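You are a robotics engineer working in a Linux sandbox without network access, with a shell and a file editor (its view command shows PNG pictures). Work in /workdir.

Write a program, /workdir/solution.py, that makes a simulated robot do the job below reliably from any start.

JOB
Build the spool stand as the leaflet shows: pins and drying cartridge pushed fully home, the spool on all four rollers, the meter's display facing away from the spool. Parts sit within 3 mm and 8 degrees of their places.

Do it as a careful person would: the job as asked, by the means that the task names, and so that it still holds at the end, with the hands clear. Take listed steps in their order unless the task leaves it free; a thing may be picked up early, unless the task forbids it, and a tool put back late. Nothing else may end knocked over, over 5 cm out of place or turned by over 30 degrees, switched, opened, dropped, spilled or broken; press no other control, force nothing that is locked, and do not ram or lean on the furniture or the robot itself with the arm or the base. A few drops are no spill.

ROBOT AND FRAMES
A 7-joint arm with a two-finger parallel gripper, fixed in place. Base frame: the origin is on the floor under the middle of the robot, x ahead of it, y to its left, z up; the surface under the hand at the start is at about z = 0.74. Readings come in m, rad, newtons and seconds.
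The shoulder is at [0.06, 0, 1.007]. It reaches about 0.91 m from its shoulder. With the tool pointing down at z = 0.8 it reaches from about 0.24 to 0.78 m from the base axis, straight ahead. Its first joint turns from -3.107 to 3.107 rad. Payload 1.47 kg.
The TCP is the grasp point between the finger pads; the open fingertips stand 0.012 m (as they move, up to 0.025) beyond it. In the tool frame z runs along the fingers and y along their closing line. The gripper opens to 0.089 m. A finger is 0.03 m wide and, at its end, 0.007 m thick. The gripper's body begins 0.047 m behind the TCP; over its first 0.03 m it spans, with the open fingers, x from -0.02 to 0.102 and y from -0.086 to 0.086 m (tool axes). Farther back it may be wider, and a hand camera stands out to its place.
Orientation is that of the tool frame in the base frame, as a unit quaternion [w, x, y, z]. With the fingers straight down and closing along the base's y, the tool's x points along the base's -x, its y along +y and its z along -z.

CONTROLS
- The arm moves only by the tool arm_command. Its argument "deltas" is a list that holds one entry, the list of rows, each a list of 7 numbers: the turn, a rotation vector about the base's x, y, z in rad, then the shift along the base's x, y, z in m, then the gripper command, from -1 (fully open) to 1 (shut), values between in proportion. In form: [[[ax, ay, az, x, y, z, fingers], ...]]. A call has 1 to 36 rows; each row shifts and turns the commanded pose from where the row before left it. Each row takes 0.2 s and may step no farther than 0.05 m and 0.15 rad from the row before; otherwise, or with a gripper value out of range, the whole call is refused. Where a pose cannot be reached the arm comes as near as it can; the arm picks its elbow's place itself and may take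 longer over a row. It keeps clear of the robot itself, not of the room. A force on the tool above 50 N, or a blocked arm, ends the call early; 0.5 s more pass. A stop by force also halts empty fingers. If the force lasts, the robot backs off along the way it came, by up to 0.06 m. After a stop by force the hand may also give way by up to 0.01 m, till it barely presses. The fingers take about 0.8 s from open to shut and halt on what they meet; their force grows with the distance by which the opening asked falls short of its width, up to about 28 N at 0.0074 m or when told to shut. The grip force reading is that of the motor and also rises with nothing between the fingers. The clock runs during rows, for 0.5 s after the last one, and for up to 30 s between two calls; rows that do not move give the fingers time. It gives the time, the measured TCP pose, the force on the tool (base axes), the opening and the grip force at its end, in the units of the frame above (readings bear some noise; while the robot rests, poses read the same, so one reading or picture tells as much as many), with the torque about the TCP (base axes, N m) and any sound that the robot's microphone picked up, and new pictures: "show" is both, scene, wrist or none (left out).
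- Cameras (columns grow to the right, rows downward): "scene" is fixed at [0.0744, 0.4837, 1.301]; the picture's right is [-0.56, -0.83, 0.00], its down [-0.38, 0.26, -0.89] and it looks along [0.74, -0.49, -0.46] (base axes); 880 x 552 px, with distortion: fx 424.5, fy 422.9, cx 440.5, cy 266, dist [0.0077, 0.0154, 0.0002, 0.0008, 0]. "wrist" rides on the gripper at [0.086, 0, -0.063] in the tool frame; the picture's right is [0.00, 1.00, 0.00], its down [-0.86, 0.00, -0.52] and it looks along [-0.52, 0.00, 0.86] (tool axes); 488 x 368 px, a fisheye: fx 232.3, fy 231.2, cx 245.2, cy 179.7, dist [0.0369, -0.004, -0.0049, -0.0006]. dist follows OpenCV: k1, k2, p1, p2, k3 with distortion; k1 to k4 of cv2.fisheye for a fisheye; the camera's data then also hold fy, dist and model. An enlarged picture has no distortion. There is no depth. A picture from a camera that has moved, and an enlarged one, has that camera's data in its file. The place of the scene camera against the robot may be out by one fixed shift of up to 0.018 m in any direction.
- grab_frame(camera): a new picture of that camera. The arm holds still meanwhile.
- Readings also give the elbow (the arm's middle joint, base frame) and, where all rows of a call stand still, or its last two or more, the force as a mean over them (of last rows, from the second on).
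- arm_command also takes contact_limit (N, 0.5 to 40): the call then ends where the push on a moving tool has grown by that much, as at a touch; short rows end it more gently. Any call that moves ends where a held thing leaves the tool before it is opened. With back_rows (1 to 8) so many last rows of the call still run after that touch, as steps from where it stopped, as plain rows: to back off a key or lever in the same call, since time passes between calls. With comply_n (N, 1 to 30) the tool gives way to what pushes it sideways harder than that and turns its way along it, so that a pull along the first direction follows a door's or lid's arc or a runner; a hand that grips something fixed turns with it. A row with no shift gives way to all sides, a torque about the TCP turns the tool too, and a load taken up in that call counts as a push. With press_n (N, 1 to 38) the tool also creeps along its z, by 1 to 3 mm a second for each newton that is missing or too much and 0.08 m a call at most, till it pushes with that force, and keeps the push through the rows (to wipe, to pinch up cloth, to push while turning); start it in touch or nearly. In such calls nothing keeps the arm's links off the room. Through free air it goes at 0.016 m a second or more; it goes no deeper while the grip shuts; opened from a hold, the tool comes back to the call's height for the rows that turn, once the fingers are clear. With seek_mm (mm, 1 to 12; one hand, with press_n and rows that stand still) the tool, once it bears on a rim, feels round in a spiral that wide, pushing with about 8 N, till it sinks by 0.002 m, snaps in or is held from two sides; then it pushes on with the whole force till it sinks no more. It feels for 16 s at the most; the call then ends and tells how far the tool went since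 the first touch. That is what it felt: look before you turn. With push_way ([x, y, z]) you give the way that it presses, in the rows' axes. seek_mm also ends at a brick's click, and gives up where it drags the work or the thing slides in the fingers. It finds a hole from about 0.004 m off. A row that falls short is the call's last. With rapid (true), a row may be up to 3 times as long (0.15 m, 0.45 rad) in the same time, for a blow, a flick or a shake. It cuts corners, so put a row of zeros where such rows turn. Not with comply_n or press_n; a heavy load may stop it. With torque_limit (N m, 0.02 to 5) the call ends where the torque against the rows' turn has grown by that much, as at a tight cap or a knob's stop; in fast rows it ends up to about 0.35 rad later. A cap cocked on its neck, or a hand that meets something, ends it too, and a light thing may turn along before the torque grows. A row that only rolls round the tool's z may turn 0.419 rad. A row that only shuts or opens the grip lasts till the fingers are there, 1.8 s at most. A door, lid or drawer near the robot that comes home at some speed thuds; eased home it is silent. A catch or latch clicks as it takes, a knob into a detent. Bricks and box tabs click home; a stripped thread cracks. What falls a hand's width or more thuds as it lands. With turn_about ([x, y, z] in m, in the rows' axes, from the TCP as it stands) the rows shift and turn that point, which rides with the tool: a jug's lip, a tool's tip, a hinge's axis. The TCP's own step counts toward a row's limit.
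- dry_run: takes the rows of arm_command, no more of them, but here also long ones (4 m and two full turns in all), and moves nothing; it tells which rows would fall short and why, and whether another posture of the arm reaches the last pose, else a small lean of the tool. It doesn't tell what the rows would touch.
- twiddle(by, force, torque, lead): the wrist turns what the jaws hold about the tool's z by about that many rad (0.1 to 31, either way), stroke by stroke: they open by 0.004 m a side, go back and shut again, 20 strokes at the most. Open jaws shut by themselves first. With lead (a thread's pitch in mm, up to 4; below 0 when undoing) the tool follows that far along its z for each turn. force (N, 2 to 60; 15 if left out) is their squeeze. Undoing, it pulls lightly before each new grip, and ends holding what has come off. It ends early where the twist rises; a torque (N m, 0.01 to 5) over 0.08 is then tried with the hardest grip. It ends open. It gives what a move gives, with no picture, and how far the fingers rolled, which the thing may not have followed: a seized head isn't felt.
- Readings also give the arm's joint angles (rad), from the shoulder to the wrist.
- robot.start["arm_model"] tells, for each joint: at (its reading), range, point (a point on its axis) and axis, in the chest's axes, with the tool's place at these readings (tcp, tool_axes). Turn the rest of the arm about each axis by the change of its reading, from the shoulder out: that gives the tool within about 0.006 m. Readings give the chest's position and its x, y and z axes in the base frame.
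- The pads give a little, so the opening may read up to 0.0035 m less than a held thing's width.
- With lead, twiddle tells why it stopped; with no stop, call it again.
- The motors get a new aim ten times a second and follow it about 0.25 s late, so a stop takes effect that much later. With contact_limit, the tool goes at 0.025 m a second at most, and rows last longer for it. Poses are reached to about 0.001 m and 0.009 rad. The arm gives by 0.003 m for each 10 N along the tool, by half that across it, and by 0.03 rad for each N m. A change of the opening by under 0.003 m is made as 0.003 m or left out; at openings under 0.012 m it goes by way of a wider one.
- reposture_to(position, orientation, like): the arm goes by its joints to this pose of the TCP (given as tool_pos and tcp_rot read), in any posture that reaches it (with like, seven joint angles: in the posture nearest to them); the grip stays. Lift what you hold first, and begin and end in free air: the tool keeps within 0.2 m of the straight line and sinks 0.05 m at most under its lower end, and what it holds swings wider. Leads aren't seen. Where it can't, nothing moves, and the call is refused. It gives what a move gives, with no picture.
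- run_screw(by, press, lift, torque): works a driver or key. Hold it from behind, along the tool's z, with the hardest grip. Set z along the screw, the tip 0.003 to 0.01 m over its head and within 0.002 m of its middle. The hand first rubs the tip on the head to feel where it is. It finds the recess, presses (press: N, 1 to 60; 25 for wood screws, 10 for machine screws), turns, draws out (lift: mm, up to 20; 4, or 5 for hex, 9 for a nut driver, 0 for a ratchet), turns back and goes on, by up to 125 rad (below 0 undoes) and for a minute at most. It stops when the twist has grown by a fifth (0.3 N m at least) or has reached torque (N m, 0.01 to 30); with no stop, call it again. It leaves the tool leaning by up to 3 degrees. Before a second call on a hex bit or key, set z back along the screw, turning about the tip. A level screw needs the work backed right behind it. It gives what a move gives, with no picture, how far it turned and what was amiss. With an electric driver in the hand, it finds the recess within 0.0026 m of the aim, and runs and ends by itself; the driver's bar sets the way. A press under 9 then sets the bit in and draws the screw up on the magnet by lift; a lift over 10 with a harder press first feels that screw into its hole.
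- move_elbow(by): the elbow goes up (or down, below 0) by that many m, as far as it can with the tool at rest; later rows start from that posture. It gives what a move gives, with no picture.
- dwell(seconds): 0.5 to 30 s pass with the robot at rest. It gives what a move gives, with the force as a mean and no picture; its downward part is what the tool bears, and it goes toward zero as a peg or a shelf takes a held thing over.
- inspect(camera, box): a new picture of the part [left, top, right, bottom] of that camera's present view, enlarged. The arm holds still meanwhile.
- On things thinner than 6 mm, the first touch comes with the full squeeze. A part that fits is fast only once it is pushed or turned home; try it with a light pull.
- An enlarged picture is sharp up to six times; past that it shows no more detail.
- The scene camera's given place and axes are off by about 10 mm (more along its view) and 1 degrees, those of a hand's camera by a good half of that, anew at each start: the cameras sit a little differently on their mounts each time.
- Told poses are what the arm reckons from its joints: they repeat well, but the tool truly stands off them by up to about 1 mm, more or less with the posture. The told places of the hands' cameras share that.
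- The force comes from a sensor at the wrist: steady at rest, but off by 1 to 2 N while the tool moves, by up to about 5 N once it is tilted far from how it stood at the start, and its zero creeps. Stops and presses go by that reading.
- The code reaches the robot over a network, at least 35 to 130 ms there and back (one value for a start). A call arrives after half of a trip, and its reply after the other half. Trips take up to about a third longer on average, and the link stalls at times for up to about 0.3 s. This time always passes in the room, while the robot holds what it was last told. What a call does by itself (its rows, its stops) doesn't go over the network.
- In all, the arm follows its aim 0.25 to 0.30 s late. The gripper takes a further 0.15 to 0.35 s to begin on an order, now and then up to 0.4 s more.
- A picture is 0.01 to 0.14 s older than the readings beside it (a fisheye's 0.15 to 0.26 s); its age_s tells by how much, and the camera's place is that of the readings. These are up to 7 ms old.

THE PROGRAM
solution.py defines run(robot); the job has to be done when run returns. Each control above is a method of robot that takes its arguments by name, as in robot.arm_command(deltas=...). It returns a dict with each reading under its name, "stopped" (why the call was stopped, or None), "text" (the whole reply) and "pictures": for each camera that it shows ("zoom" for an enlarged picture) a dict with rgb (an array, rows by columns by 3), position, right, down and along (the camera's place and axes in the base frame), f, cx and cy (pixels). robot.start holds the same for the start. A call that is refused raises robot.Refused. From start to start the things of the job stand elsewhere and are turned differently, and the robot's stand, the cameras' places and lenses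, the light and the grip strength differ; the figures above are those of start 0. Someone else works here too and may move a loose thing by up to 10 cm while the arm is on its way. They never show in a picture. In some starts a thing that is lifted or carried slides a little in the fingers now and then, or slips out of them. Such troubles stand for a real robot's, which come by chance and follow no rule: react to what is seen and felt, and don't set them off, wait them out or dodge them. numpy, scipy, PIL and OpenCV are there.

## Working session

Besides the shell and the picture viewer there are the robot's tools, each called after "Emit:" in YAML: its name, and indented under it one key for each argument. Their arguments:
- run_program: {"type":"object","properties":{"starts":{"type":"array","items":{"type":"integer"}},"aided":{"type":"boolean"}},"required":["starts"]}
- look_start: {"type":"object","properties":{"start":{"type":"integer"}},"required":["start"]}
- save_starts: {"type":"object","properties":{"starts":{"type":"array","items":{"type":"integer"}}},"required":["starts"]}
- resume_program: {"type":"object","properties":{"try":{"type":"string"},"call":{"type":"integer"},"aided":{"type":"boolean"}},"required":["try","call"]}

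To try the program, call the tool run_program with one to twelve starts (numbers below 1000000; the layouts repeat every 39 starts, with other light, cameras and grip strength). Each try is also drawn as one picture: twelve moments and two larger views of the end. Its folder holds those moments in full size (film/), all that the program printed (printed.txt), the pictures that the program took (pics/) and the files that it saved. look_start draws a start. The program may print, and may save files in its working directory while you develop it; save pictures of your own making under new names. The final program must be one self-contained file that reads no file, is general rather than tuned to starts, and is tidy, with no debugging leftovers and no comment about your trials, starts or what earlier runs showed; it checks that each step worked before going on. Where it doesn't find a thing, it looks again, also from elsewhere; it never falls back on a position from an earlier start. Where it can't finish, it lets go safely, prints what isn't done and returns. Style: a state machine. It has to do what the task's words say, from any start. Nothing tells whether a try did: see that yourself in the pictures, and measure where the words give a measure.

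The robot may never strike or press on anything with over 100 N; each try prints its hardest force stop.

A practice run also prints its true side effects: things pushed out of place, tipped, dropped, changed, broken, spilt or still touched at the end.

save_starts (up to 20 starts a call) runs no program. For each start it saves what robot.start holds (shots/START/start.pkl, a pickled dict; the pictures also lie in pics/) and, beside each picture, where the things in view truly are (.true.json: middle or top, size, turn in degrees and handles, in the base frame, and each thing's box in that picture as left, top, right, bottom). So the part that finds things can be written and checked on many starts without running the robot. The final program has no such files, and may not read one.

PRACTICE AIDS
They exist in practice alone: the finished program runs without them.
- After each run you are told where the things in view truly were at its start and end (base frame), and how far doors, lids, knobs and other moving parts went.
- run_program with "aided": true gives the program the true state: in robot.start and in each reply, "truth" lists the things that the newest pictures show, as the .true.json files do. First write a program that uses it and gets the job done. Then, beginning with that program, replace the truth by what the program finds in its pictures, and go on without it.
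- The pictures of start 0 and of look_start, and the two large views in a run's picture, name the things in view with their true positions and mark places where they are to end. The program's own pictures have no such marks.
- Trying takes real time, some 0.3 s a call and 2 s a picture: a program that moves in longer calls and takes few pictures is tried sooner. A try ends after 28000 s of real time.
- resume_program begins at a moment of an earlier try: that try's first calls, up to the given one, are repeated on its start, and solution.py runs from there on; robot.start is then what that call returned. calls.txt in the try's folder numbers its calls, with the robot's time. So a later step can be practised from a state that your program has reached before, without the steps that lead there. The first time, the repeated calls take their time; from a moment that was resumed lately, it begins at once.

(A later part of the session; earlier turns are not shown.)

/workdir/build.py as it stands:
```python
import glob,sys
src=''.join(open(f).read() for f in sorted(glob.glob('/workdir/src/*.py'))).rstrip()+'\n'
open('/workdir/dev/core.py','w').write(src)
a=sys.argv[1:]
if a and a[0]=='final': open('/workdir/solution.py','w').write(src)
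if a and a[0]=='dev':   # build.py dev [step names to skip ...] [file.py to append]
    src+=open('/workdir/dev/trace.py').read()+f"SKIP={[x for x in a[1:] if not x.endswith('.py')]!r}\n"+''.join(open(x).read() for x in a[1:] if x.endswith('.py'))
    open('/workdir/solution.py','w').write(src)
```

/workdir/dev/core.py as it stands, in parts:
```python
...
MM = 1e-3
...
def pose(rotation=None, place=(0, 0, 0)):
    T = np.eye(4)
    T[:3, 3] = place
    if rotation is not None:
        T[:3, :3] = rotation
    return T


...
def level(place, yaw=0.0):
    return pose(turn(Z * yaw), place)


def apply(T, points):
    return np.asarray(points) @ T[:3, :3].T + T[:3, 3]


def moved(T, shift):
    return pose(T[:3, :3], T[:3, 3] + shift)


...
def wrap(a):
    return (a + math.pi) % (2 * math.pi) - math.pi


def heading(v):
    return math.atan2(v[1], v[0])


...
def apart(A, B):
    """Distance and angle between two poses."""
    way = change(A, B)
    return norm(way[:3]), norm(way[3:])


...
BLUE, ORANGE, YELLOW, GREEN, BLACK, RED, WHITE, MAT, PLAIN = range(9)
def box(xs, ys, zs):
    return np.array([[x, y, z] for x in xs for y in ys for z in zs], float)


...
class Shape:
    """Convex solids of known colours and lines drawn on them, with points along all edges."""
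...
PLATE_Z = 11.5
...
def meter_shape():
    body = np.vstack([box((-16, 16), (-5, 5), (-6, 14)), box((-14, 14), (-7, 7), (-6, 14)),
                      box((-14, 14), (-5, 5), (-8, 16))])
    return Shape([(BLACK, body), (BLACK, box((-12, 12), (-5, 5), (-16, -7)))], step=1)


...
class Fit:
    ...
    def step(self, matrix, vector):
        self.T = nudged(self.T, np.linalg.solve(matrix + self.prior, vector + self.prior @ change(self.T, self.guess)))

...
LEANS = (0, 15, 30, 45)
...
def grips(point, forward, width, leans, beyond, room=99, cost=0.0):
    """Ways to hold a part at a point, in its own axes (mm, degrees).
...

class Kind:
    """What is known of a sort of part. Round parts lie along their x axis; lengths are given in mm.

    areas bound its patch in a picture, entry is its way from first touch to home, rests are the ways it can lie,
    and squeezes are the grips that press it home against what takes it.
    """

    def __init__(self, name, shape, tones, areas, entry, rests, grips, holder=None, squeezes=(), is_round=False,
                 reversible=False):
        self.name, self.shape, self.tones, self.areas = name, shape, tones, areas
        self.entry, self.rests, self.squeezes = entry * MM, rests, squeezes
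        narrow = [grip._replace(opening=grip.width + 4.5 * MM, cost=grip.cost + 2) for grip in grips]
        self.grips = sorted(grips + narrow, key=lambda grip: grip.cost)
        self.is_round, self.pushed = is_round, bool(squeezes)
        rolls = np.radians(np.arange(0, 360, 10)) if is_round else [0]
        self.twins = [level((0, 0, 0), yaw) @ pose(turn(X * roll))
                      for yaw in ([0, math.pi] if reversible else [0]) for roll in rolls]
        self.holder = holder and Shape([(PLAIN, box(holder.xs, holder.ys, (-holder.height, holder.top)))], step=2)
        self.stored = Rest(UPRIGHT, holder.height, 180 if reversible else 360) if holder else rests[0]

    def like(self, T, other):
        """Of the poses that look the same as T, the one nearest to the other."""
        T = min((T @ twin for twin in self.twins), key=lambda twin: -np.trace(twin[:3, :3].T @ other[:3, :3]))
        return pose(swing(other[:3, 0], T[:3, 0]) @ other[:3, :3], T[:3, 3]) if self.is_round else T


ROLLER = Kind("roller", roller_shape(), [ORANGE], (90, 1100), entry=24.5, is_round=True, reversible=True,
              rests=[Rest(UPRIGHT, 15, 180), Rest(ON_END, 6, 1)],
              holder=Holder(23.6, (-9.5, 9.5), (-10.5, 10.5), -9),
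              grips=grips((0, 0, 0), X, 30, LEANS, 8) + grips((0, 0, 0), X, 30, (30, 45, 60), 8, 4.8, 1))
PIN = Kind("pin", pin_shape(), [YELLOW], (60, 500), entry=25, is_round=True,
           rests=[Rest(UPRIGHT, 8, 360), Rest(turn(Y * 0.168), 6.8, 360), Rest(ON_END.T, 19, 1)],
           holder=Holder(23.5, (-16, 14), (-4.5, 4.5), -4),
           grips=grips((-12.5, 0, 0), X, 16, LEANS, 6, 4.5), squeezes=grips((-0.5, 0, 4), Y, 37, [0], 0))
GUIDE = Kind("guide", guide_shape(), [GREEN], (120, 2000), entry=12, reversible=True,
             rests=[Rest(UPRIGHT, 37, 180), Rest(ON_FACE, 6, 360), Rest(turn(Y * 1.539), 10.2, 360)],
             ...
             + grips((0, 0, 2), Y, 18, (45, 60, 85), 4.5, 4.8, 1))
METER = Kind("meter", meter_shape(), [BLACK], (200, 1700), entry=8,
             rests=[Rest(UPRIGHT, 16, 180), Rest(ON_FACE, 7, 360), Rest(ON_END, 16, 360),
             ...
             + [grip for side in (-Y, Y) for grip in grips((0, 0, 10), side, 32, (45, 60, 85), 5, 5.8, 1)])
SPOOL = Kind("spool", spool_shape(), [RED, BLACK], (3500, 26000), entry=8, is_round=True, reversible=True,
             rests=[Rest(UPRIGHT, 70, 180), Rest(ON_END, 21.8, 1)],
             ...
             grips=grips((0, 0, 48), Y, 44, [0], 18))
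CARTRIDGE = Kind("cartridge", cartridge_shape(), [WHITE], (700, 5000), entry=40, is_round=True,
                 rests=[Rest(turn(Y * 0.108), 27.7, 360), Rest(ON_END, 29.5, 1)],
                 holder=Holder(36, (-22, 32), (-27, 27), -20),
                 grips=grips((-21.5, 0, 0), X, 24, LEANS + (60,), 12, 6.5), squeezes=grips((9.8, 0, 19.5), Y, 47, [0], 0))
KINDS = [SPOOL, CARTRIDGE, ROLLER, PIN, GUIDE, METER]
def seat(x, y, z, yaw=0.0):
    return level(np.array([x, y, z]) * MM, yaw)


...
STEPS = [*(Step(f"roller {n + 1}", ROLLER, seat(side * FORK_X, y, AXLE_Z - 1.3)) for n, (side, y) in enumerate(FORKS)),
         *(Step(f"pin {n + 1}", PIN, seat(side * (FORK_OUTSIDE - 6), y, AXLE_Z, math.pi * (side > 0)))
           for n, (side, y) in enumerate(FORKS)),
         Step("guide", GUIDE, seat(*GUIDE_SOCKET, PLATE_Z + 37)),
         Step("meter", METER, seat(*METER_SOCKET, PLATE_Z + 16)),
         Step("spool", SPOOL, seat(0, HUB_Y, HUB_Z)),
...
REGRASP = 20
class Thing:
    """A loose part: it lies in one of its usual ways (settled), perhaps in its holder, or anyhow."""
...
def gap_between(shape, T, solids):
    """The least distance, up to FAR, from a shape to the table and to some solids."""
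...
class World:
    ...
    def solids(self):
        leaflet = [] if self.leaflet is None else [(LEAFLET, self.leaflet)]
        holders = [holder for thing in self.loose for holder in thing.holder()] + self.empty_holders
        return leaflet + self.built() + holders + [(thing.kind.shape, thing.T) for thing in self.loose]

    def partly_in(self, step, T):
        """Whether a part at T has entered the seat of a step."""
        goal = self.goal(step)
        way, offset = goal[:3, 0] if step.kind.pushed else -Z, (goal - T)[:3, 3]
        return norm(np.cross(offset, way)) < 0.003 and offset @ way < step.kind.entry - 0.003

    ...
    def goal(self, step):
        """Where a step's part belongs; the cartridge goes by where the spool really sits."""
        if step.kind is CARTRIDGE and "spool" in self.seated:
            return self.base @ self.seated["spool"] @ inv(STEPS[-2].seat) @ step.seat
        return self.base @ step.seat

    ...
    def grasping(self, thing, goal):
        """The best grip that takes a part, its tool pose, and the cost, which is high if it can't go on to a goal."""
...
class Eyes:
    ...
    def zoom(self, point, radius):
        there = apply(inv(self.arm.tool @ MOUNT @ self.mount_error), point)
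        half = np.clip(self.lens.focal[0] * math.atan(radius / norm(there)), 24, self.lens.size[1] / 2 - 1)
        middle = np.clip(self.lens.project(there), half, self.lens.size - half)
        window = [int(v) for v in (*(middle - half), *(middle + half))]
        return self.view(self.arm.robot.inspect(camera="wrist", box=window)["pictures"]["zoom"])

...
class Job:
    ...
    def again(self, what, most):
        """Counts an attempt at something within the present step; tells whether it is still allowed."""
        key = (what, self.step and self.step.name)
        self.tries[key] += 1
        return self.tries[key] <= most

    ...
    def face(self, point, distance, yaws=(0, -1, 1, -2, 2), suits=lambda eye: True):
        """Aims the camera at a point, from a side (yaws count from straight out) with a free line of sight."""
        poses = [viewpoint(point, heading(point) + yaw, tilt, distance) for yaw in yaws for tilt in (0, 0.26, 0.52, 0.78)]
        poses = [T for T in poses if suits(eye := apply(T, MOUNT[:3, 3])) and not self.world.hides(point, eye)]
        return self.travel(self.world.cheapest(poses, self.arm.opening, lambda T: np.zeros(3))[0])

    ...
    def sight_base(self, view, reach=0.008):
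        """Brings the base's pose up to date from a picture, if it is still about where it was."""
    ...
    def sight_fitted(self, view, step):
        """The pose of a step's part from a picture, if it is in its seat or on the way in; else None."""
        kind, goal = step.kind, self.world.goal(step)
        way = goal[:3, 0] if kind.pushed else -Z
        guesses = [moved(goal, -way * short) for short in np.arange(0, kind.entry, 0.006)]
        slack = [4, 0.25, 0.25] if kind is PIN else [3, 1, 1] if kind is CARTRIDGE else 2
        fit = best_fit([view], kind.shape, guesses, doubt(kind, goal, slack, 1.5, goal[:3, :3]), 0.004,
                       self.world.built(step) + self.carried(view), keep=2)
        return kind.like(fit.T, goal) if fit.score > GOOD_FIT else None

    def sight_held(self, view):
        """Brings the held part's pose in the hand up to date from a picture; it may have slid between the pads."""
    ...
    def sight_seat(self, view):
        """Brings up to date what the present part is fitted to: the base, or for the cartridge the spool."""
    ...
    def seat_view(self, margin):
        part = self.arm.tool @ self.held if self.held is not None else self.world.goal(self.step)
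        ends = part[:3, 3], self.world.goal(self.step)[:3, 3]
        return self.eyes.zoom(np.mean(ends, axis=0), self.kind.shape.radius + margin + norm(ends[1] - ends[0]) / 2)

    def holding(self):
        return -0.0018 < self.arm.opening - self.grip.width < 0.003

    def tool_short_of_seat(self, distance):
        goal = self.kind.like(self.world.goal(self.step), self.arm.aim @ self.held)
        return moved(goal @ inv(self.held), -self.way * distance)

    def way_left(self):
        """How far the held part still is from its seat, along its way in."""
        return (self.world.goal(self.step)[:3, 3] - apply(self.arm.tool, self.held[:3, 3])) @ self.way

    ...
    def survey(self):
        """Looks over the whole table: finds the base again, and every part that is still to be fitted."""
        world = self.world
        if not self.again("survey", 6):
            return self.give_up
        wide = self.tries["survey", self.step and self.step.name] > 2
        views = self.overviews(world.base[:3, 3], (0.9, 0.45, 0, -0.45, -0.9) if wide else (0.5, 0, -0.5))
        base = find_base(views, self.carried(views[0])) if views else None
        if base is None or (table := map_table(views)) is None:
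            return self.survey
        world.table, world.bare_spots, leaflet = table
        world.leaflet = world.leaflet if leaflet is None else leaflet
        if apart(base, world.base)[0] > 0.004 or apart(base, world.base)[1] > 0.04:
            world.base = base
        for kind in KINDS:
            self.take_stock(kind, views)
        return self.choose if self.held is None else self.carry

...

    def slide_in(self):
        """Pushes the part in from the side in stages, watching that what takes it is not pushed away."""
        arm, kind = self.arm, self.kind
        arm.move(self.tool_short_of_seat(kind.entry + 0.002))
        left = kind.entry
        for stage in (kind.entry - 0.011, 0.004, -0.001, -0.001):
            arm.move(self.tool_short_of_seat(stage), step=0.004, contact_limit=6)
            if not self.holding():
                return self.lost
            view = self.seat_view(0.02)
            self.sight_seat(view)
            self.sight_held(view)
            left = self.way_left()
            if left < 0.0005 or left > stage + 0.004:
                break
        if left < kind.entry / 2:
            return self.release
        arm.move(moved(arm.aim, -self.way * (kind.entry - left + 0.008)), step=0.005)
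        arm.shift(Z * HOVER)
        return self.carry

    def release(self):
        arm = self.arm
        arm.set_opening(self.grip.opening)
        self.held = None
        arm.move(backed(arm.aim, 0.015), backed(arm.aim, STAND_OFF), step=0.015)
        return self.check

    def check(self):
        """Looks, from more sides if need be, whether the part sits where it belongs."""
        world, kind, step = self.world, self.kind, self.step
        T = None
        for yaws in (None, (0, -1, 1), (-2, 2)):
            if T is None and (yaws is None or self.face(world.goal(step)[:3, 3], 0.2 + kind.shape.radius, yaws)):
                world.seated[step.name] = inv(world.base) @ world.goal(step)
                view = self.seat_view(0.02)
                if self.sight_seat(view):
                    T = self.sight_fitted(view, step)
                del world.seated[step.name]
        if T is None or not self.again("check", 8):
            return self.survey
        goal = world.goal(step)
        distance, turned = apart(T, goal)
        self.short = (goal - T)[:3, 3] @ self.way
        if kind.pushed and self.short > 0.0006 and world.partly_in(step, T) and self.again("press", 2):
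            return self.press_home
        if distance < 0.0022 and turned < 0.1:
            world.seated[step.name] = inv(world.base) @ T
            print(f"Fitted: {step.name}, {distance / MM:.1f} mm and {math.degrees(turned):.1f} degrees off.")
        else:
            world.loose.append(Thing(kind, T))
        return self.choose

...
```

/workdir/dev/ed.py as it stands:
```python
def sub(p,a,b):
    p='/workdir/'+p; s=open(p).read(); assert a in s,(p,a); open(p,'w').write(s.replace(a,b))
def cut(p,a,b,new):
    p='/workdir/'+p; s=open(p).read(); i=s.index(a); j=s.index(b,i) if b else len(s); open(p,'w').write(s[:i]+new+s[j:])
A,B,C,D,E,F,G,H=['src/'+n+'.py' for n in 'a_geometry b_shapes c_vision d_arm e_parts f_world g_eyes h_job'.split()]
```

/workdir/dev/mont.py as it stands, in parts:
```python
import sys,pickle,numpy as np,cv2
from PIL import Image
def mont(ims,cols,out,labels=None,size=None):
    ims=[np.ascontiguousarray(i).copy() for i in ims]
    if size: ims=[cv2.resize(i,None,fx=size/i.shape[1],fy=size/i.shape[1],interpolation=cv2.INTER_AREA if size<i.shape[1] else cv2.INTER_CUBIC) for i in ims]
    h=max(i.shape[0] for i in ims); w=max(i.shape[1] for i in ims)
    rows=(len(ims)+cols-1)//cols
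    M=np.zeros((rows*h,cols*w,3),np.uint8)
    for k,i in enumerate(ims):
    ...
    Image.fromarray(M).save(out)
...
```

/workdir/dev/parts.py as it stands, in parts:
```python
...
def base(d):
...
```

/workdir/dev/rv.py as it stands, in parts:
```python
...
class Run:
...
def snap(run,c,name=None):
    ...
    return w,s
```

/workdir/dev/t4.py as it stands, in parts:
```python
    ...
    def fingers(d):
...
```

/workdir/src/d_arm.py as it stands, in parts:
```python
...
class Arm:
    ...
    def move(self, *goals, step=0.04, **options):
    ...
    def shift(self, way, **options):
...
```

View /workdir/dev/a.png

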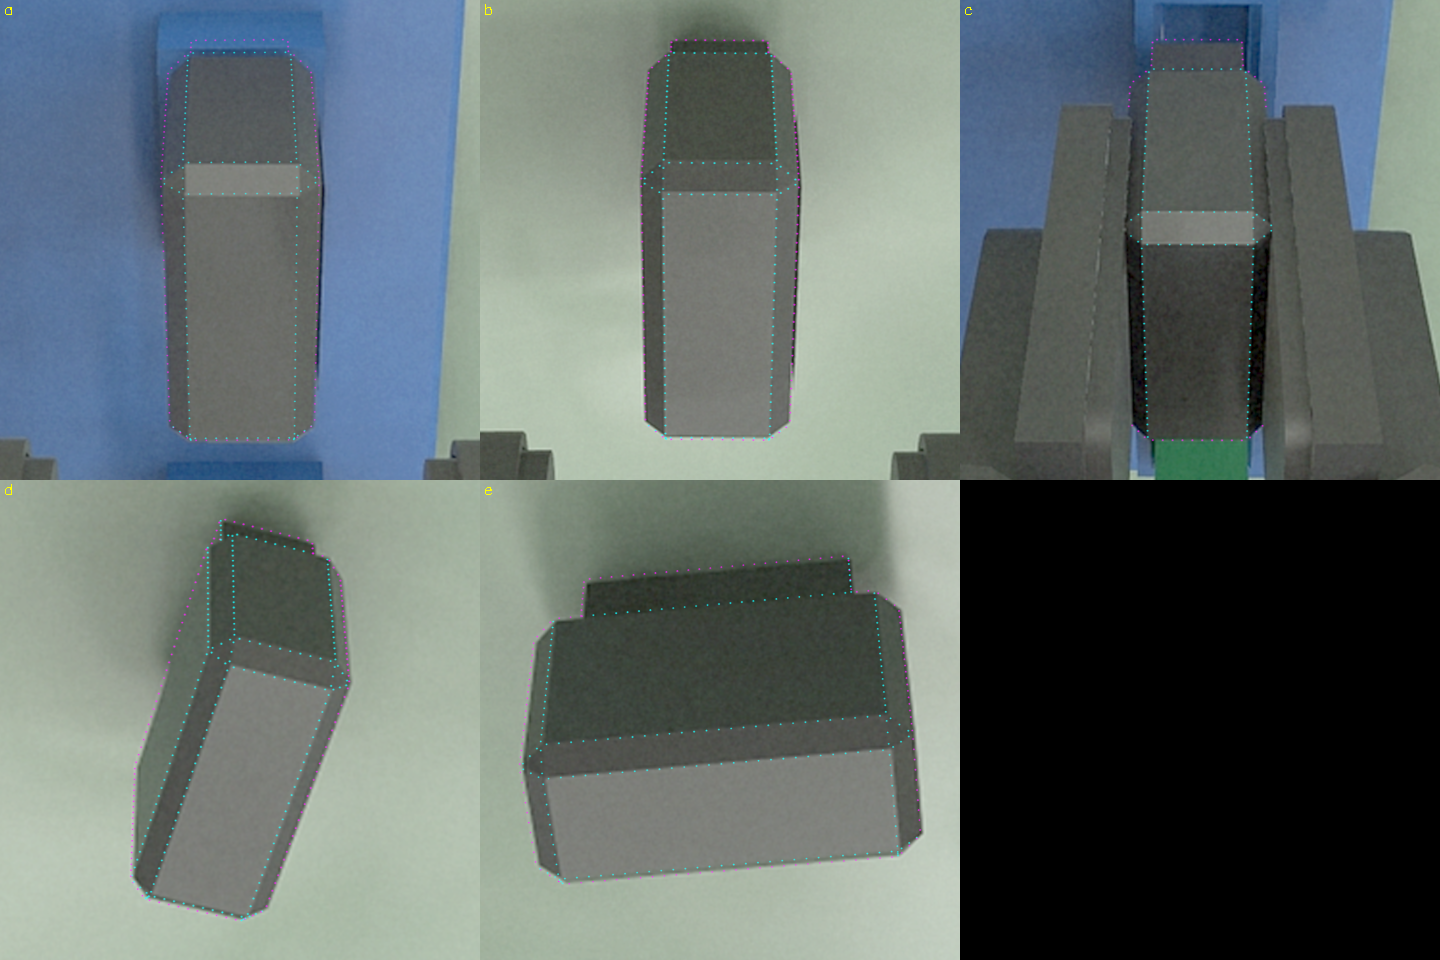

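```bash
cd /workdir; cat > /tmp/e.py <<'E'
from ed import *
sub(B,'''    return Shape([(BLACK, body), (BLACK, box((-12, 12), (-5, 5), (-16, -7)))], step=1)''',
'''    tab, display = box((-12, 12), (-5, 5), (-16, -7)), box((-12, 12), (-7.35, -6), (-2, 12))
    return Shape([(BLACK, body), (BLACK, tab), (PLAIN, display)], step=1)''')
sub(E,'grips((9.8, 0, 19.5), Y, 47','grips((9.8, 0, 23), Y, 47')
sub(E,'''    areas bound its patch in a picture, entry is its way from first touch to home, rests are the ways it can lie,
    and squeezes are the grips that press it home against what takes it.''','''    areas bound its patch in a picture, entry is its way from first touch to home, play its slack in the seat,
    rests are the ways it can lie, and squeezes are the grips that press it home against what takes it.''')
sub(E,'''entry, rests, grips, holder=None, squeezes=(), is_round=False,
                 reversible=False):''','''entry, play, rests, grips, holder=None, squeezes=(),
                 is_round=False, reversible=False):''')
sub(E,'self.entry, self.rests, self.squeezes = entry * MM, rests, squeezes','self.entry, self.play, self.rests, self.squeezes = entry * MM, play, rests, squeezes')
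for a,p in(('entry=24.5,',.6),('entry=25,',.25),('entry=12,',.4),('(200, 1700), entry=8,',.4),('26000), entry=8,',1.5),('entry=40,',1)): sub(E,a,a+f' play={p},')
sub(H,'''        slack = [4, 0.25, 0.25] if kind is PIN else [3, 1, 1] if kind is CARTRIDGE else 2
''','''        slack = [4, kind.play, kind.play] if kind.pushed else [kind.play, kind.play, 3]
''')
cut(H,'    def slide_in','    def release','''    def slide_in(self):
        """Pushes the part in from the side in stages, watching that what takes it is not pushed away.

        The first push is aimed a hair away from the base's middle, the way the base would yield.
        """
        arm, kind = self.arm, self.kind
        aside = self.world.base[:3, 1] * 0.008 * self.step.seat[1, 3]
        arm.move(moved(self.tool_short_of_seat(kind.entry + 0.002), aside))
        left = kind.entry
        for share in (0.22, 0.38, 0.3, 0.3):
            stage = max(left - share * kind.entry, -0.0005)
            arm.move(moved(self.tool_short_of_seat(stage), aside), step=0.004, contact_limit=6)
            if not self.holding():
                return self.lost
            view = self.seat_view(0.02)
            self.sight_seat(view)
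            self.sight_held(view)
            left, aside = self.way_left(), 0
            if left < 0.001 or left > stage + 0.003:
                break
        if left < kind.entry / 2:
            return self.release
        arm.shift(-self.way * (kind.entry - left + 0.008), step=0.005)
        return self.carry

''')
sub(H,'''        if kind.pushed and self.short > 0.0006 and world.partly_in(step, T) and self.again("press", 2):
            return self.press_home
''','''        if kind.pushed and world.partly_in(step, T):
            if self.again("first press", 1) or (self.short > 0.001 and self.again("press", 2)):
                return self.press_home
''')
sub(H,'self.short = (goal - T)[:3, 3] @ self.way','self.short = max(0.0, (goal - T)[:3, 3] @ self.way)')
sub(H,'if distance < 0.0022 and turned < 0.1:','if distance < 0.0025 and turned < 0.1:')
sub(H,'''        if apart(base, world.base)[0] > 0.004 or apart(base, world.base)[1] > 0.04:
            world.base = base
''','''        if apart(base, world.base)[0] > 0.006 or apart(base, world.base)[1] > 0.04:
            world.base, middle = base, base[:3, 3] + Z * 0.02
            if self.face(middle, 0.33):
                self.sight_base(self.eyes.zoom(middle, 0.14), 0.02)
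''')
E
PYTHONPATH=dev python3 /tmp/e.py && python3 build.py dev; cat > dev/mc.py <<'E'
import sys,time; sys.path.insert(0,'/workdir/dev')
from rv import *
rng=np.random.default_rng(1)
run,kind,N=sys.argv[1],{k.name:k for k in KINDS}[sys.argv[2]],int(sys.argv[3])
S,_=pickle.load(open(Run(run).d+'/snaps.pkl','rb'))
keys=[k for k,v in S.items() if k[1]=='carry' and v['step'].startswith(kind.name)]
res=Counter(); bad=[]; t0=time.time()
while sum(res.values())<N:
    k=keys[rng.integers(len(keys))]; w,s=snap(run,*k); step=[x for x in STEPS if x.name==s['step']][0]
    p=np.r_[rng.uniform(-.1,.1),rng.uniform(-.14,.14),0]; on=abs(p[0])<.055 and abs(p[1])<.095
    ri=rng.integers(min(len(kind.rests),int(sys.argv[4]) if len(sys.argv)>4 else 9)); r=kind.rests[ri]
    T=level(apply(w.base,p)+Z*(r.height+PLATE_Z*on)*MM,rng.uniform(0,6.3))@pose(r.rotation)
    if gap_between(kind.shape,moved(T,Z*.001),w.solids())<=0: continue
    th=Thing(kind,T,True); w.loose.append(th); g,_,c=w.grasping(th,w.goal(step))
    out='none' if g is None else 'regrasp' if c>=REGRASP else 'direct'
    res[ri,'on' if on else 'off',out]+=1
    if g is None: bad.append((ri,step.name,np.round(p[:2]*1e3).tolist(),round(math.degrees(wrap(heading(T[:3,0])-heading(w.base[:3,0]))))))
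print(sorted(res.items()),round((time.time()-t0)/N,1),'s each'); print(bad[:14])
E
(python3 dev/mc.py 023_start2 pin 60 2 & python3 dev/mc.py 023_start7 roller 60; wait) | sed 's/np.int64//g'
```

```text
[(((0), 'off', 'direct'), 12), (((0), 'off', 'none'), 13), (((0), 'on', 'direct'), 3), (((0), 'on', 'none'), 5), (((1), 'off', 'direct'), 9), (((1), 'off', 'none'), 8), (((1), 'on', 'direct'), 4), (((1), 'on', 'none'), 4), (((1), 'on', 'regrasp'), 2)] 0.3 s each
[((1), 'pin 2', [90.0, -100.0], 26), ((0), 'pin 1', [-15.0, 92.0], -169), ((1), 'pin 3', [-94.0, 71.0], -122), ((0), 'pin 3', [-99.0, 41.0], -57), ((1), 'pin 2', [-15.0, 25.0], 52), ((1), 'pin 2', [84.0, 92.0], 3), ((1), 'pin 1', [-51.0, 75.0], 120), ((1), 'pin 4', [-87.0, 91.0], 104), ((0), 'pin 1', [-37.0, 54.0], 108), ((0), 'pin 3', [-99.0, -67.0], -165), ((1), 'pin 1', [55.0, 82.0], -43), ((0), 'pin 1', [-1.0, 132.0], 146), ((1), 'pin 2', [69.0, 123.0], 51), ((1), 'pin 4', [30.0, 30.0], 57)]
[(((0), 'off', 'direct'), 24), (((0), 'off', 'none'), 3), (((0), 'on', 'direct'), 2), (((0), 'on', 'none'), 6), (((1), 'off', 'direct'), 15), (((1), 'off', 'regrasp'), 1), (((1), 'on', 'direct'), 8), (((1), 'on', 'regrasp'), 1)] 2.0 s each
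[((0), 'roller 1', [-15.0, 92.0], -174), ((0), 'roller 4', [53.0, 55.0], 85), ((0), 'roller 2', [-37.0, -52.0], -113), ((0), 'roller 3', [-2.0, -80.0], 86), ((0), 'roller 1', [-28.0, -114.0], -105), ((0), 'roller 2', [75.0, -23.0], 68), ((0), 'roller 4', [10.0, 16.0], -141), ((0), 'roller 4', [-29.0, 12.0], -167), ((0), 'roller 4', [-80.0, -7.0], -91)]
```

```bash
cd /workdir; cat > /tmp/e.py <<'E'
from ed import *
sub(E,'''class Kind:
''','''def rescues(point, forward, width, beyond):
    """Ways to take a part out of a tight spot: with the middle or either edge of the fingers."""
    edges = [grip for way in (forward, -forward) for grip in grips(point, way, width, (0, 20, 40), beyond, 4.5, 3)]
    return grips(point, forward, width, [0], beyond, cost=2.5) + edges


class Kind:
''')
sub(E,'''grips((0, 0, 0), X, 30, (30, 45, 60), 8, 4.8, 1))''','''grips((0, 0, 0), X, 30, (30, 45, 60), 8, 4.8, 1)
              + rescues((0, 0, 0), X, 30, 4) + rescues((0, 0, 8), Y, 12, 6))''')
sub(E,'''grips=grips((-12.5, 0, 0), X, 16, LEANS, 6, 4.5), squeezes''','''grips=grips((-12.5, 0, 0), X, 16, LEANS, 6, 4.5) + rescues((-12.5, 0, 0), X, 16, 3.5),
           squeezes''')
E
PYTHONPATH=dev python3 /tmp/e.py && python3 build.py dev; (python3 dev/mc.py 023_start2 pin 80 2 & python3 dev/mc.py 023_start7 roller 60; wait) | sed 's/np.int64//g'
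```

```text
[(((0), 'off', 'direct'), 16), (((0), 'off', 'none'), 6), (((0), 'off', 'regrasp'), 11), (((0), 'on', 'direct'), 4), (((0), 'on', 'none'), 5), (((0), 'on', 'regrasp'), 1), (((1), 'off', 'direct'), 13), (((1), 'off', 'none'), 5), (((1), 'off', 'regrasp'), 6), (((1), 'on', 'direct'), 7), (((1), 'on', 'none'), 5), (((1), 'on', 'regrasp'), 1)] 0.8 s each
[((0), 'pin 1', [-15.0, 92.0], -169), ((1), 'pin 3', [-94.0, 71.0], -122), ((1), 'pin 2', [-15.0, 25.0], 52), ((1), 'pin 1', [-51.0, 75.0], 120), ((1), 'pin 4', [-87.0, 91.0], 104), ((1), 'pin 4', [30.0, 30.0], 57), ((0), 'pin 2', [75.0, -23.0], 73), ((0), 'pin 4', [-82.0, 37.0], -93), ((0), 'pin 4', [10.0, 16.0], -136), ((0), 'pin 2', [-88.0, 39.0], 60), ((0), 'pin 4', [-29.0, 12.0], -161), ((0), 'pin 4', [-80.0, -7.0], -85), ((1), 'pin 4', [-61.0, -111.0], -174), ((1), 'pin 2', [-80.0, -35.0], -152)]
[(((0), 'off', 'direct'), 27), (((0), 'on', 'direct'), 4), (((0), 'on', 'regrasp'), 4), (((1), 'off', 'direct'), 15), (((1), 'off', 'regrasp'), 1), (((1), 'on', 'direct'), 8), (((1), 'on', 'regrasp'), 1)] 3.1 s each
[]
```

```bash
cd /workdir; wc -l src/*.py dev/*.py; ls
```

```text
   102 src/a_geometry.py
   207 src/b_shapes.py
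   304 src/c_vision.py
   131 src/d_arm.py
   108 src/e_parts.py
   181 src/f_world.py
   165 src/g_eyes.py
   469 src/h_job.py
    30 dev/colstat.py
  1667 dev/core.py
     5 dev/ed.py
    47 dev/ex.py
    44 dev/fitdims.py
    79 dev/geo.py
     7 dev/ims.py
    42 dev/lib.py
    18 dev/mc.py
    17 dev/mont.py
    46 dev/parts.py
    19 dev/pins.py
    11 dev/resume.py
    28 dev/rv.py
    12 dev/sheet.py
  1722 dev/sol_023.py
    13 dev/t1.py
     9 dev/t10.py
    11 dev/t2.py
    12 dev/t3.py
    29 dev/t4.py
    15 dev/t5.py
    13 dev/t6.py
     5 dev/t7.py
    31 dev/t8.py
     9 dev/t9.py
    70 dev/trace.py
    10 dev/viz.py
  5688 total
build.py
dev
pics
runs
shots
solution.py
src
start0
```

```bash
cd /workdir; cat src/a_geometry.py src/b_shapes.py
```

```text
"""Builds the spool stand of the leaflet: rollers, pins, guide, meter, spool, cartridge."""
import functools
import itertools
import math
from collections import Counter, namedtuple

import cv2
import numpy as np
from scipy.optimize import least_squares
from scipy.spatial import ConvexHull
from scipy.spatial.transform import Rotation

MM = 1e-3
TABLE = 0.74
X, Y, Z = np.eye(3)
norm = np.linalg.norm
inv = np.linalg.inv


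# ---------------------------------------------------------------- poses

def pose(rotation=None, place=(0, 0, 0)):
    T = np.eye(4)
    T[:3, 3] = place
    if rotation is not None:
        T[:3, :3] = rotation
    return T


def turn(vector):
    return cv2.Rodrigues(np.array(vector, float))[0]


def turn_of(rotation):
    return Rotation.from_matrix(rotation).as_rotvec()


def twist(x):
    return pose(turn(x[3:]), x[:3])


def level(place, yaw=0.0):
    return pose(turn(Z * yaw), place)


def apply(T, points):
    return np.asarray(points) @ T[:3, :3].T + T[:3, 3]


def moved(T, shift):
    return pose(T[:3, :3], T[:3, 3] + shift)


def nudged(T, x):
    """T shifted by x[:3] and turned by x[3:] about its own origin, in the outer axes."""
    return pose(turn(x[3:]) @ T[:3, :3], T[:3, 3] + x[:3])


def change(A, B):
    """The nudge that takes A to B."""
    return np.r_[B[:3, 3] - A[:3, 3], turn_of(B[:3, :3] @ A[:3, :3].T)]


def unit(v):
    return v / max(norm(v), 1e-12)


def angle(a, b):
    return math.acos(np.clip(unit(a) @ unit(b), -1, 1))


def wrap(a):
    return (a + math.pi) % (2 * math.pi) - math.pi


def heading(v):
    return math.atan2(v[1], v[0])


def swing(a, b):
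    """The smallest rotation that takes direction a to direction b."""
    return turn(unit(np.cross(a, b)) * angle(a, b))


def apart(A, B):
    """Distance and angle between two poses."""
    way = change(A, B)
    return norm(way[:3]), norm(way[3:])


def between(A, B, step, spin=0.14):
    """Evenly spaced poses from just after A up to B."""
    way = change(A, B)
    count = max(1, math.ceil(norm(way[:3]) / step), math.ceil(norm(way[3:]) / spin))
    return [nudged(A, way * (k + 1) / count) for k in range(count)]


def hand_down(yaw):
    """Fingers straight down, the camera on the side that yaw points to."""
    return turn(Z * yaw) @ np.diag([1.0, -1.0, -1.0])


# ---------------------------------------------------------------- shapes (drawn in mm)

BLUE, ORANGE, YELLOW, GREEN, BLACK, RED, WHITE, MAT, PLAIN = range(9)


def box(xs, ys, zs):
    return np.array([[x, y, z] for x in xs for y in ys for z in zs], float)


def ring(radius, x, n=32):
    a = (np.arange(n) + 0.5) * 2 * math.pi / n
    return np.c_[np.full(n, x), radius * np.cos(a), radius * np.sin(a)]


def lathe(profile, n=32):
    return np.vstack([ring(radius, x, n) for x, radius in profile])


def rounded(width, length, radius, z, n=4):
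    return np.array([[sx * (width / 2 - radius) + radius * math.cos(a),
                      sy * (length / 2 - radius) + radius * math.sin(a), z]
                     for k, (sx, sy) in enumerate([(1, 1), (-1, 1), (-1, -1), (1, -1)])
                     for a in np.linspace(k, k + 1, n + 1) * math.pi / 2])


def rectangle(a, b, z):
    return np.array([[-a, -b, z], [a, -b, z], [a, b, z], [-a, b, z]], float)


class Shape:
    """Convex solids of known colours and lines drawn on them, with points along all edges."""

    def __init__(self, solids, lines=(), step=1.5):
        self.tones, self.planes, self.corners = [], [], []
        edges = []
        for tone, points in solids:
            hull = ConvexHull(points)
            normals = hull.equations[:, :3]
            self.tones.append(tone)
            self.planes.append(np.unique(np.round(hull.equations, 5), axis=0) * [1, 1, 1, MM])
            self.corners.append(points[hull.vertices] * MM)
            for i, neighbours in enumerate(hull.neighbors):
                for k, j in enumerate(neighbours):
                    bend = normals[i] @ normals[j]
                    if j > i and bend < 0.99999:
                        a, b = points[np.delete(hull.simplices[i], k)]
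                        edges.append((a, b, normals[i], normals[j], bend < 0.85, tone))
        for points, normal in lines:
            edges += [(a, b, normal, normal, True, PLAIN) for a, b in zip(points, np.roll(points, -1, 0))]
        a, b, side0, side1, sharp, tone = map(np.array, zip(*edges))
        length = norm(b - a, axis=1)
        count = np.maximum(1, np.round(length / step)).astype(int)
        e = np.repeat(np.arange(len(count)), count)
        share = (np.concatenate([np.arange(n) for n in count]) + 0.5) / count[e]
        self.points = (a[e] + (b - a)[e] * share[:, None]) * MM
        self.along = ((b - a) / length[:, None])[e]
        self.side0, self.side1, self.sharp, self.tone = side0[e], side1[e], sharp[e], tone[e]
        self.length = (length / count)[e] * MM
        self.hull = np.vstack(self.corners)
        self.middle = (self.hull.min(0) + self.hull.max(0)) / 2
        self.radius = norm(self.hull - self.middle, axis=1).max()
        self.sparse = self.points[np.unique(np.round(self.points / (2.5 * step * MM)), axis=0, return_index=True)[1]]
        centres = [c.mean(0) for c in self.corners]
        self.balls = [(m, norm(c - m, axis=1).max()) for c, m in zip(self.corners, centres)]

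    def crosses(self, points, eye, start=0.0, grow=-1e-4, tone=None):
        """Which of the lines from the points to the eye pass through a solid."""
        ray = eye - points
        hit = np.zeros(len(points), bool)
        for planes, own, (centre, radius) in zip(self.planes, self.tones, self.balls):
            if tone is not None and own != tone:
                continue
            near = norm(np.cross(centre - points, ray), axis=1) < (radius + 2 * abs(grow)) * norm(ray, axis=1)
            i = np.flatnonzero(near & ~hit)
            rate = ray[i] @ planes[:, :3].T
            rate[rate == 0] = 1e-12
            t = (grow - points[i] @ planes[:, :3].T - planes[:, 3]) / rate
            hit[i] = np.where(rate < 0, t, start).max(1, initial=start) < np.where(rate > 0, t, 1).min(1, initial=1)
        return hit

    def gaps(self, points, cap):
        """How far each point lies outside the solids, up to cap; below zero inside."""
        gap = np.full(len(points), cap)
        for planes, (centre, radius) in zip(self.planes, self.balls):
            i = np.flatnonzero(norm(points - centre, axis=1) < radius + cap)
            if len(i):
                gap[i] = np.minimum(gap[i], (points[i] @ planes[:, :3].T + planes[:, 3]).max(1))
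        return gap


FORK_ROWS = (-15, 65)
FORK_X, FORK_OUTSIDE, AXLE_Z = 20.5, 33, 43.5
PLATE_Z = 11.5
GUIDE_SOCKET, METER_SOCKET = (-30, -77), (28, -77)


def base_shape():
    plate = [rounded(118, 198, 11, PLATE_Z), rounded(120, 200, 12, PLATE_Z - 1), rounded(120, 200, 12, 3.5)]
    solids, lines = [np.vstack(plate)], []
    for y in FORK_ROWS:
        for s in (-1, 1):
            solids.append(box((s * 13.9, s * 27.1), (y - 10.5, y + 10.5), (PLATE_Z, 30.8)))
            for a, b in ((9, 13.9), (27.1, FORK_OUTSIDE)):
                eye = [(s * a, 7.9), (s * (a + 0.6), 8.5), (s * (b - 0.6), 8.5), (s * b, 7.9)]
                solids.append(lathe(eye, 24) + [0, y, AXLE_Z])
                solids.append(np.vstack([box((s * a, s * b), (y - 11, y + 11), (PLATE_Z,)),
                                         box((s * a, s * b), (y - 6.5, y + 6.5), (38,))]))
                lines += [(ring(4.8, s * x, 16) + [0, y, AXLE_Z], X * s * way) for x, way in ((a, -1), (b, 1))]
    for (x, y), a, b, z in ((METER_SOCKET, 15.3, 8.3, 19.5), (GUIDE_SOCKET, 12.3, 9.3, 23.5)):
        solids.append(box((x - a, x + a), (y - b, y + b), (PLATE_Z, z)))
        lines.append((rectangle(a - 2.05, b - 2.05, z) + [x, y, 0], Z))
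    return Shape([(BLUE, s) for s in solids], lines)


def roller_shape():
    solids = [lathe([(s * 6, 15), (s * 4.8, 15), (s * 3, 12.5)]) for s in (-1, 1)]
    solids.append(lathe([(-3.5, 12.5), (3.5, 12.5)]))
    lines = [(ring(radius, s * 6), X * s) for s in (-1, 1) for radius in (11, 6)]
    return Shape([(ORANGE, s) for s in solids], lines, 1)


def pin_shape():
    return Shape([(YELLOW, lathe([(-19, 7), (-18, 8), (-6.5, 8), (-6, 7.5)])),
                  (PLAIN, lathe([(-7, 3.95), (17, 3.95), (19, 1.95)]))], step=1)


def guide_shape():
    eye = lathe([(-5.5, 10.5), (-5, 11), (5, 11), (5.5, 10.5)])[:, [1, 0, 2]] + [0, 0, 26]
    lines = [(ring(4, s * 5.5, 16)[:, [1, 0, 2]] + [0, 0, 26], Y * s) for s in (-1, 1)]
    return Shape([(GREEN, box((-9, 9), (-6, 6), (-37, 20))), (GREEN, eye)], lines)


def meter_shape():
    body = np.vstack([box((-16, 16), (-5, 5), (-6, 14)), box((-14, 14), (-7, 7), (-6, 14)),
                      box((-14, 14), (-5, 5), (-8, 16))])
    tab, display = box((-12, 12), (-5, 5), (-16, -7)), box((-12, 12), (-7.35, -6), (-2, 12))
    return Shape([(BLACK, body), (BLACK, tab), (PLAIN, display)], step=1)


def spool_shape():
    flanges = [(BLACK, lathe([(s * 21.8, 70), (s * 19.6, 70)], 48)) for s in (-1, 1)]
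    lines = [(ring(26.2, s * 21.8), X * s) for s in (-1, 1)]
    return Shape(flanges + [(RED, lathe([(-20.5, 60), (20.5, 60)], 48))], lines, 3)


def cartridge_shape():
    solids = [lathe([(-29.4, 11), (-28.4, 12), (-12.5, 12)]), lathe([(-13.5, 29), (-10.5, 29)]),
              lathe([(-11.5, 25), (26.5, 25), (29.5, 22)])]
    return Shape([(WHITE, s) for s in solids], [(ring(12.2, -13.5), -X)])


def tip_depth(opening):
    """How far the fingertips stand beyond the TCP: they swing on 55 mm links."""
    return math.sqrt(0.055 ** 2 - (opening / 2 - 0.00894) ** 2) - 0.02974


def finger_solids(opening):
    y, z = opening / 2 / MM, tip_depth(opening) / MM
    solids = []
    for s in (-1, 1):
        for half, inner, outer, end in ((15, 0, 2.2, -0.5), (16, 2, 6.5, 0.4)):
            outline = rounded(2 * half, 39, 3, 0, 3)[:, [0, 2, 1]] + [0, 0, z + end - 19.5]
            solids.append(np.vstack([outline + [0, s * (y + d), 0] for d in (inner, outer)]))
        solids.append(np.vstack([box((-8, 8), (s * (y + 6), s * (y + 12.5)), (z - 39, z - 11)),
                                 box((-4, 4), (s * (y + 6), s * (y + 12.5)), (z - 6,))]))
    return solids


def body_solids(opening):
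    y, z = opening / 2 / MM, tip_depth(opening) / MM
    solids = [np.vstack([box((-21, 21), (-46, 46), (-47,)), box((-24, 24), (-52, 52), (-53,)),
                         box((-38, 38), (-52, 52), (-150,))])]
    for s in (-1, 1):
        solids.append(np.vstack([box((-15, 15), (s * (y + 3), s * (y + 18)), (z - 35, z - 48)),
                                 box((-15, 15), (s * (y / 2 + 10), s * (y + 42)), (z - 62,))]))
        solids.append(box((-8, 8), (s * 30, s * (y / 1.6 + 59)), (z - 60, z - 100)))
    return solids


def wrist_solids():
    camera = np.vstack([box((68,), (-22, 22), (-70,)), box((102,), (-22, 22), (-50,)),
                        box((90,), (-22, 22), (-108,)), box((124,), (-22, 22), (-88,))])
    stalk = np.vstack([box((20,), (-12, 12), (-105, -145)), box((95,), (-12, 12), (-75, -110))])
    wrist = lathe([(-150, 52), (-190, 125), (-300, 125)], 12)[:, [1, 2, 0]]
    return [camera, stalk, box((-58, -20), (-28, 28), (-82, -130)), wrist]


Hand = namedtuple("Hand", "seen fingers bulk")


@functools.lru_cache(None)
def hand_shapes(millimetres):
    """The hand at an opening: what its camera sees of it, its fingers, and all that lies behind them."""
    fingers, body = finger_solids(millimetres * MM), body_solids(millimetres * MM)
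    return Hand(*(Shape([(BLACK, solid) for solid in solids], step=step)
                  for solids, step in ((fingers + body, 5), (fingers, 1.2), (body + wrist_solids(), 4))))


def leaflet_shape():
    """The room that the leaflet takes up behind the middle of its lower edge."""
    return Shape([(WHITE, np.vstack([box((-235, 235), (-8, 200), (0,)), box((-235, 235), (140, 200), (270,))]))], step=6)


BASE = base_shape()
LEAFLET = leaflet_shape()
```

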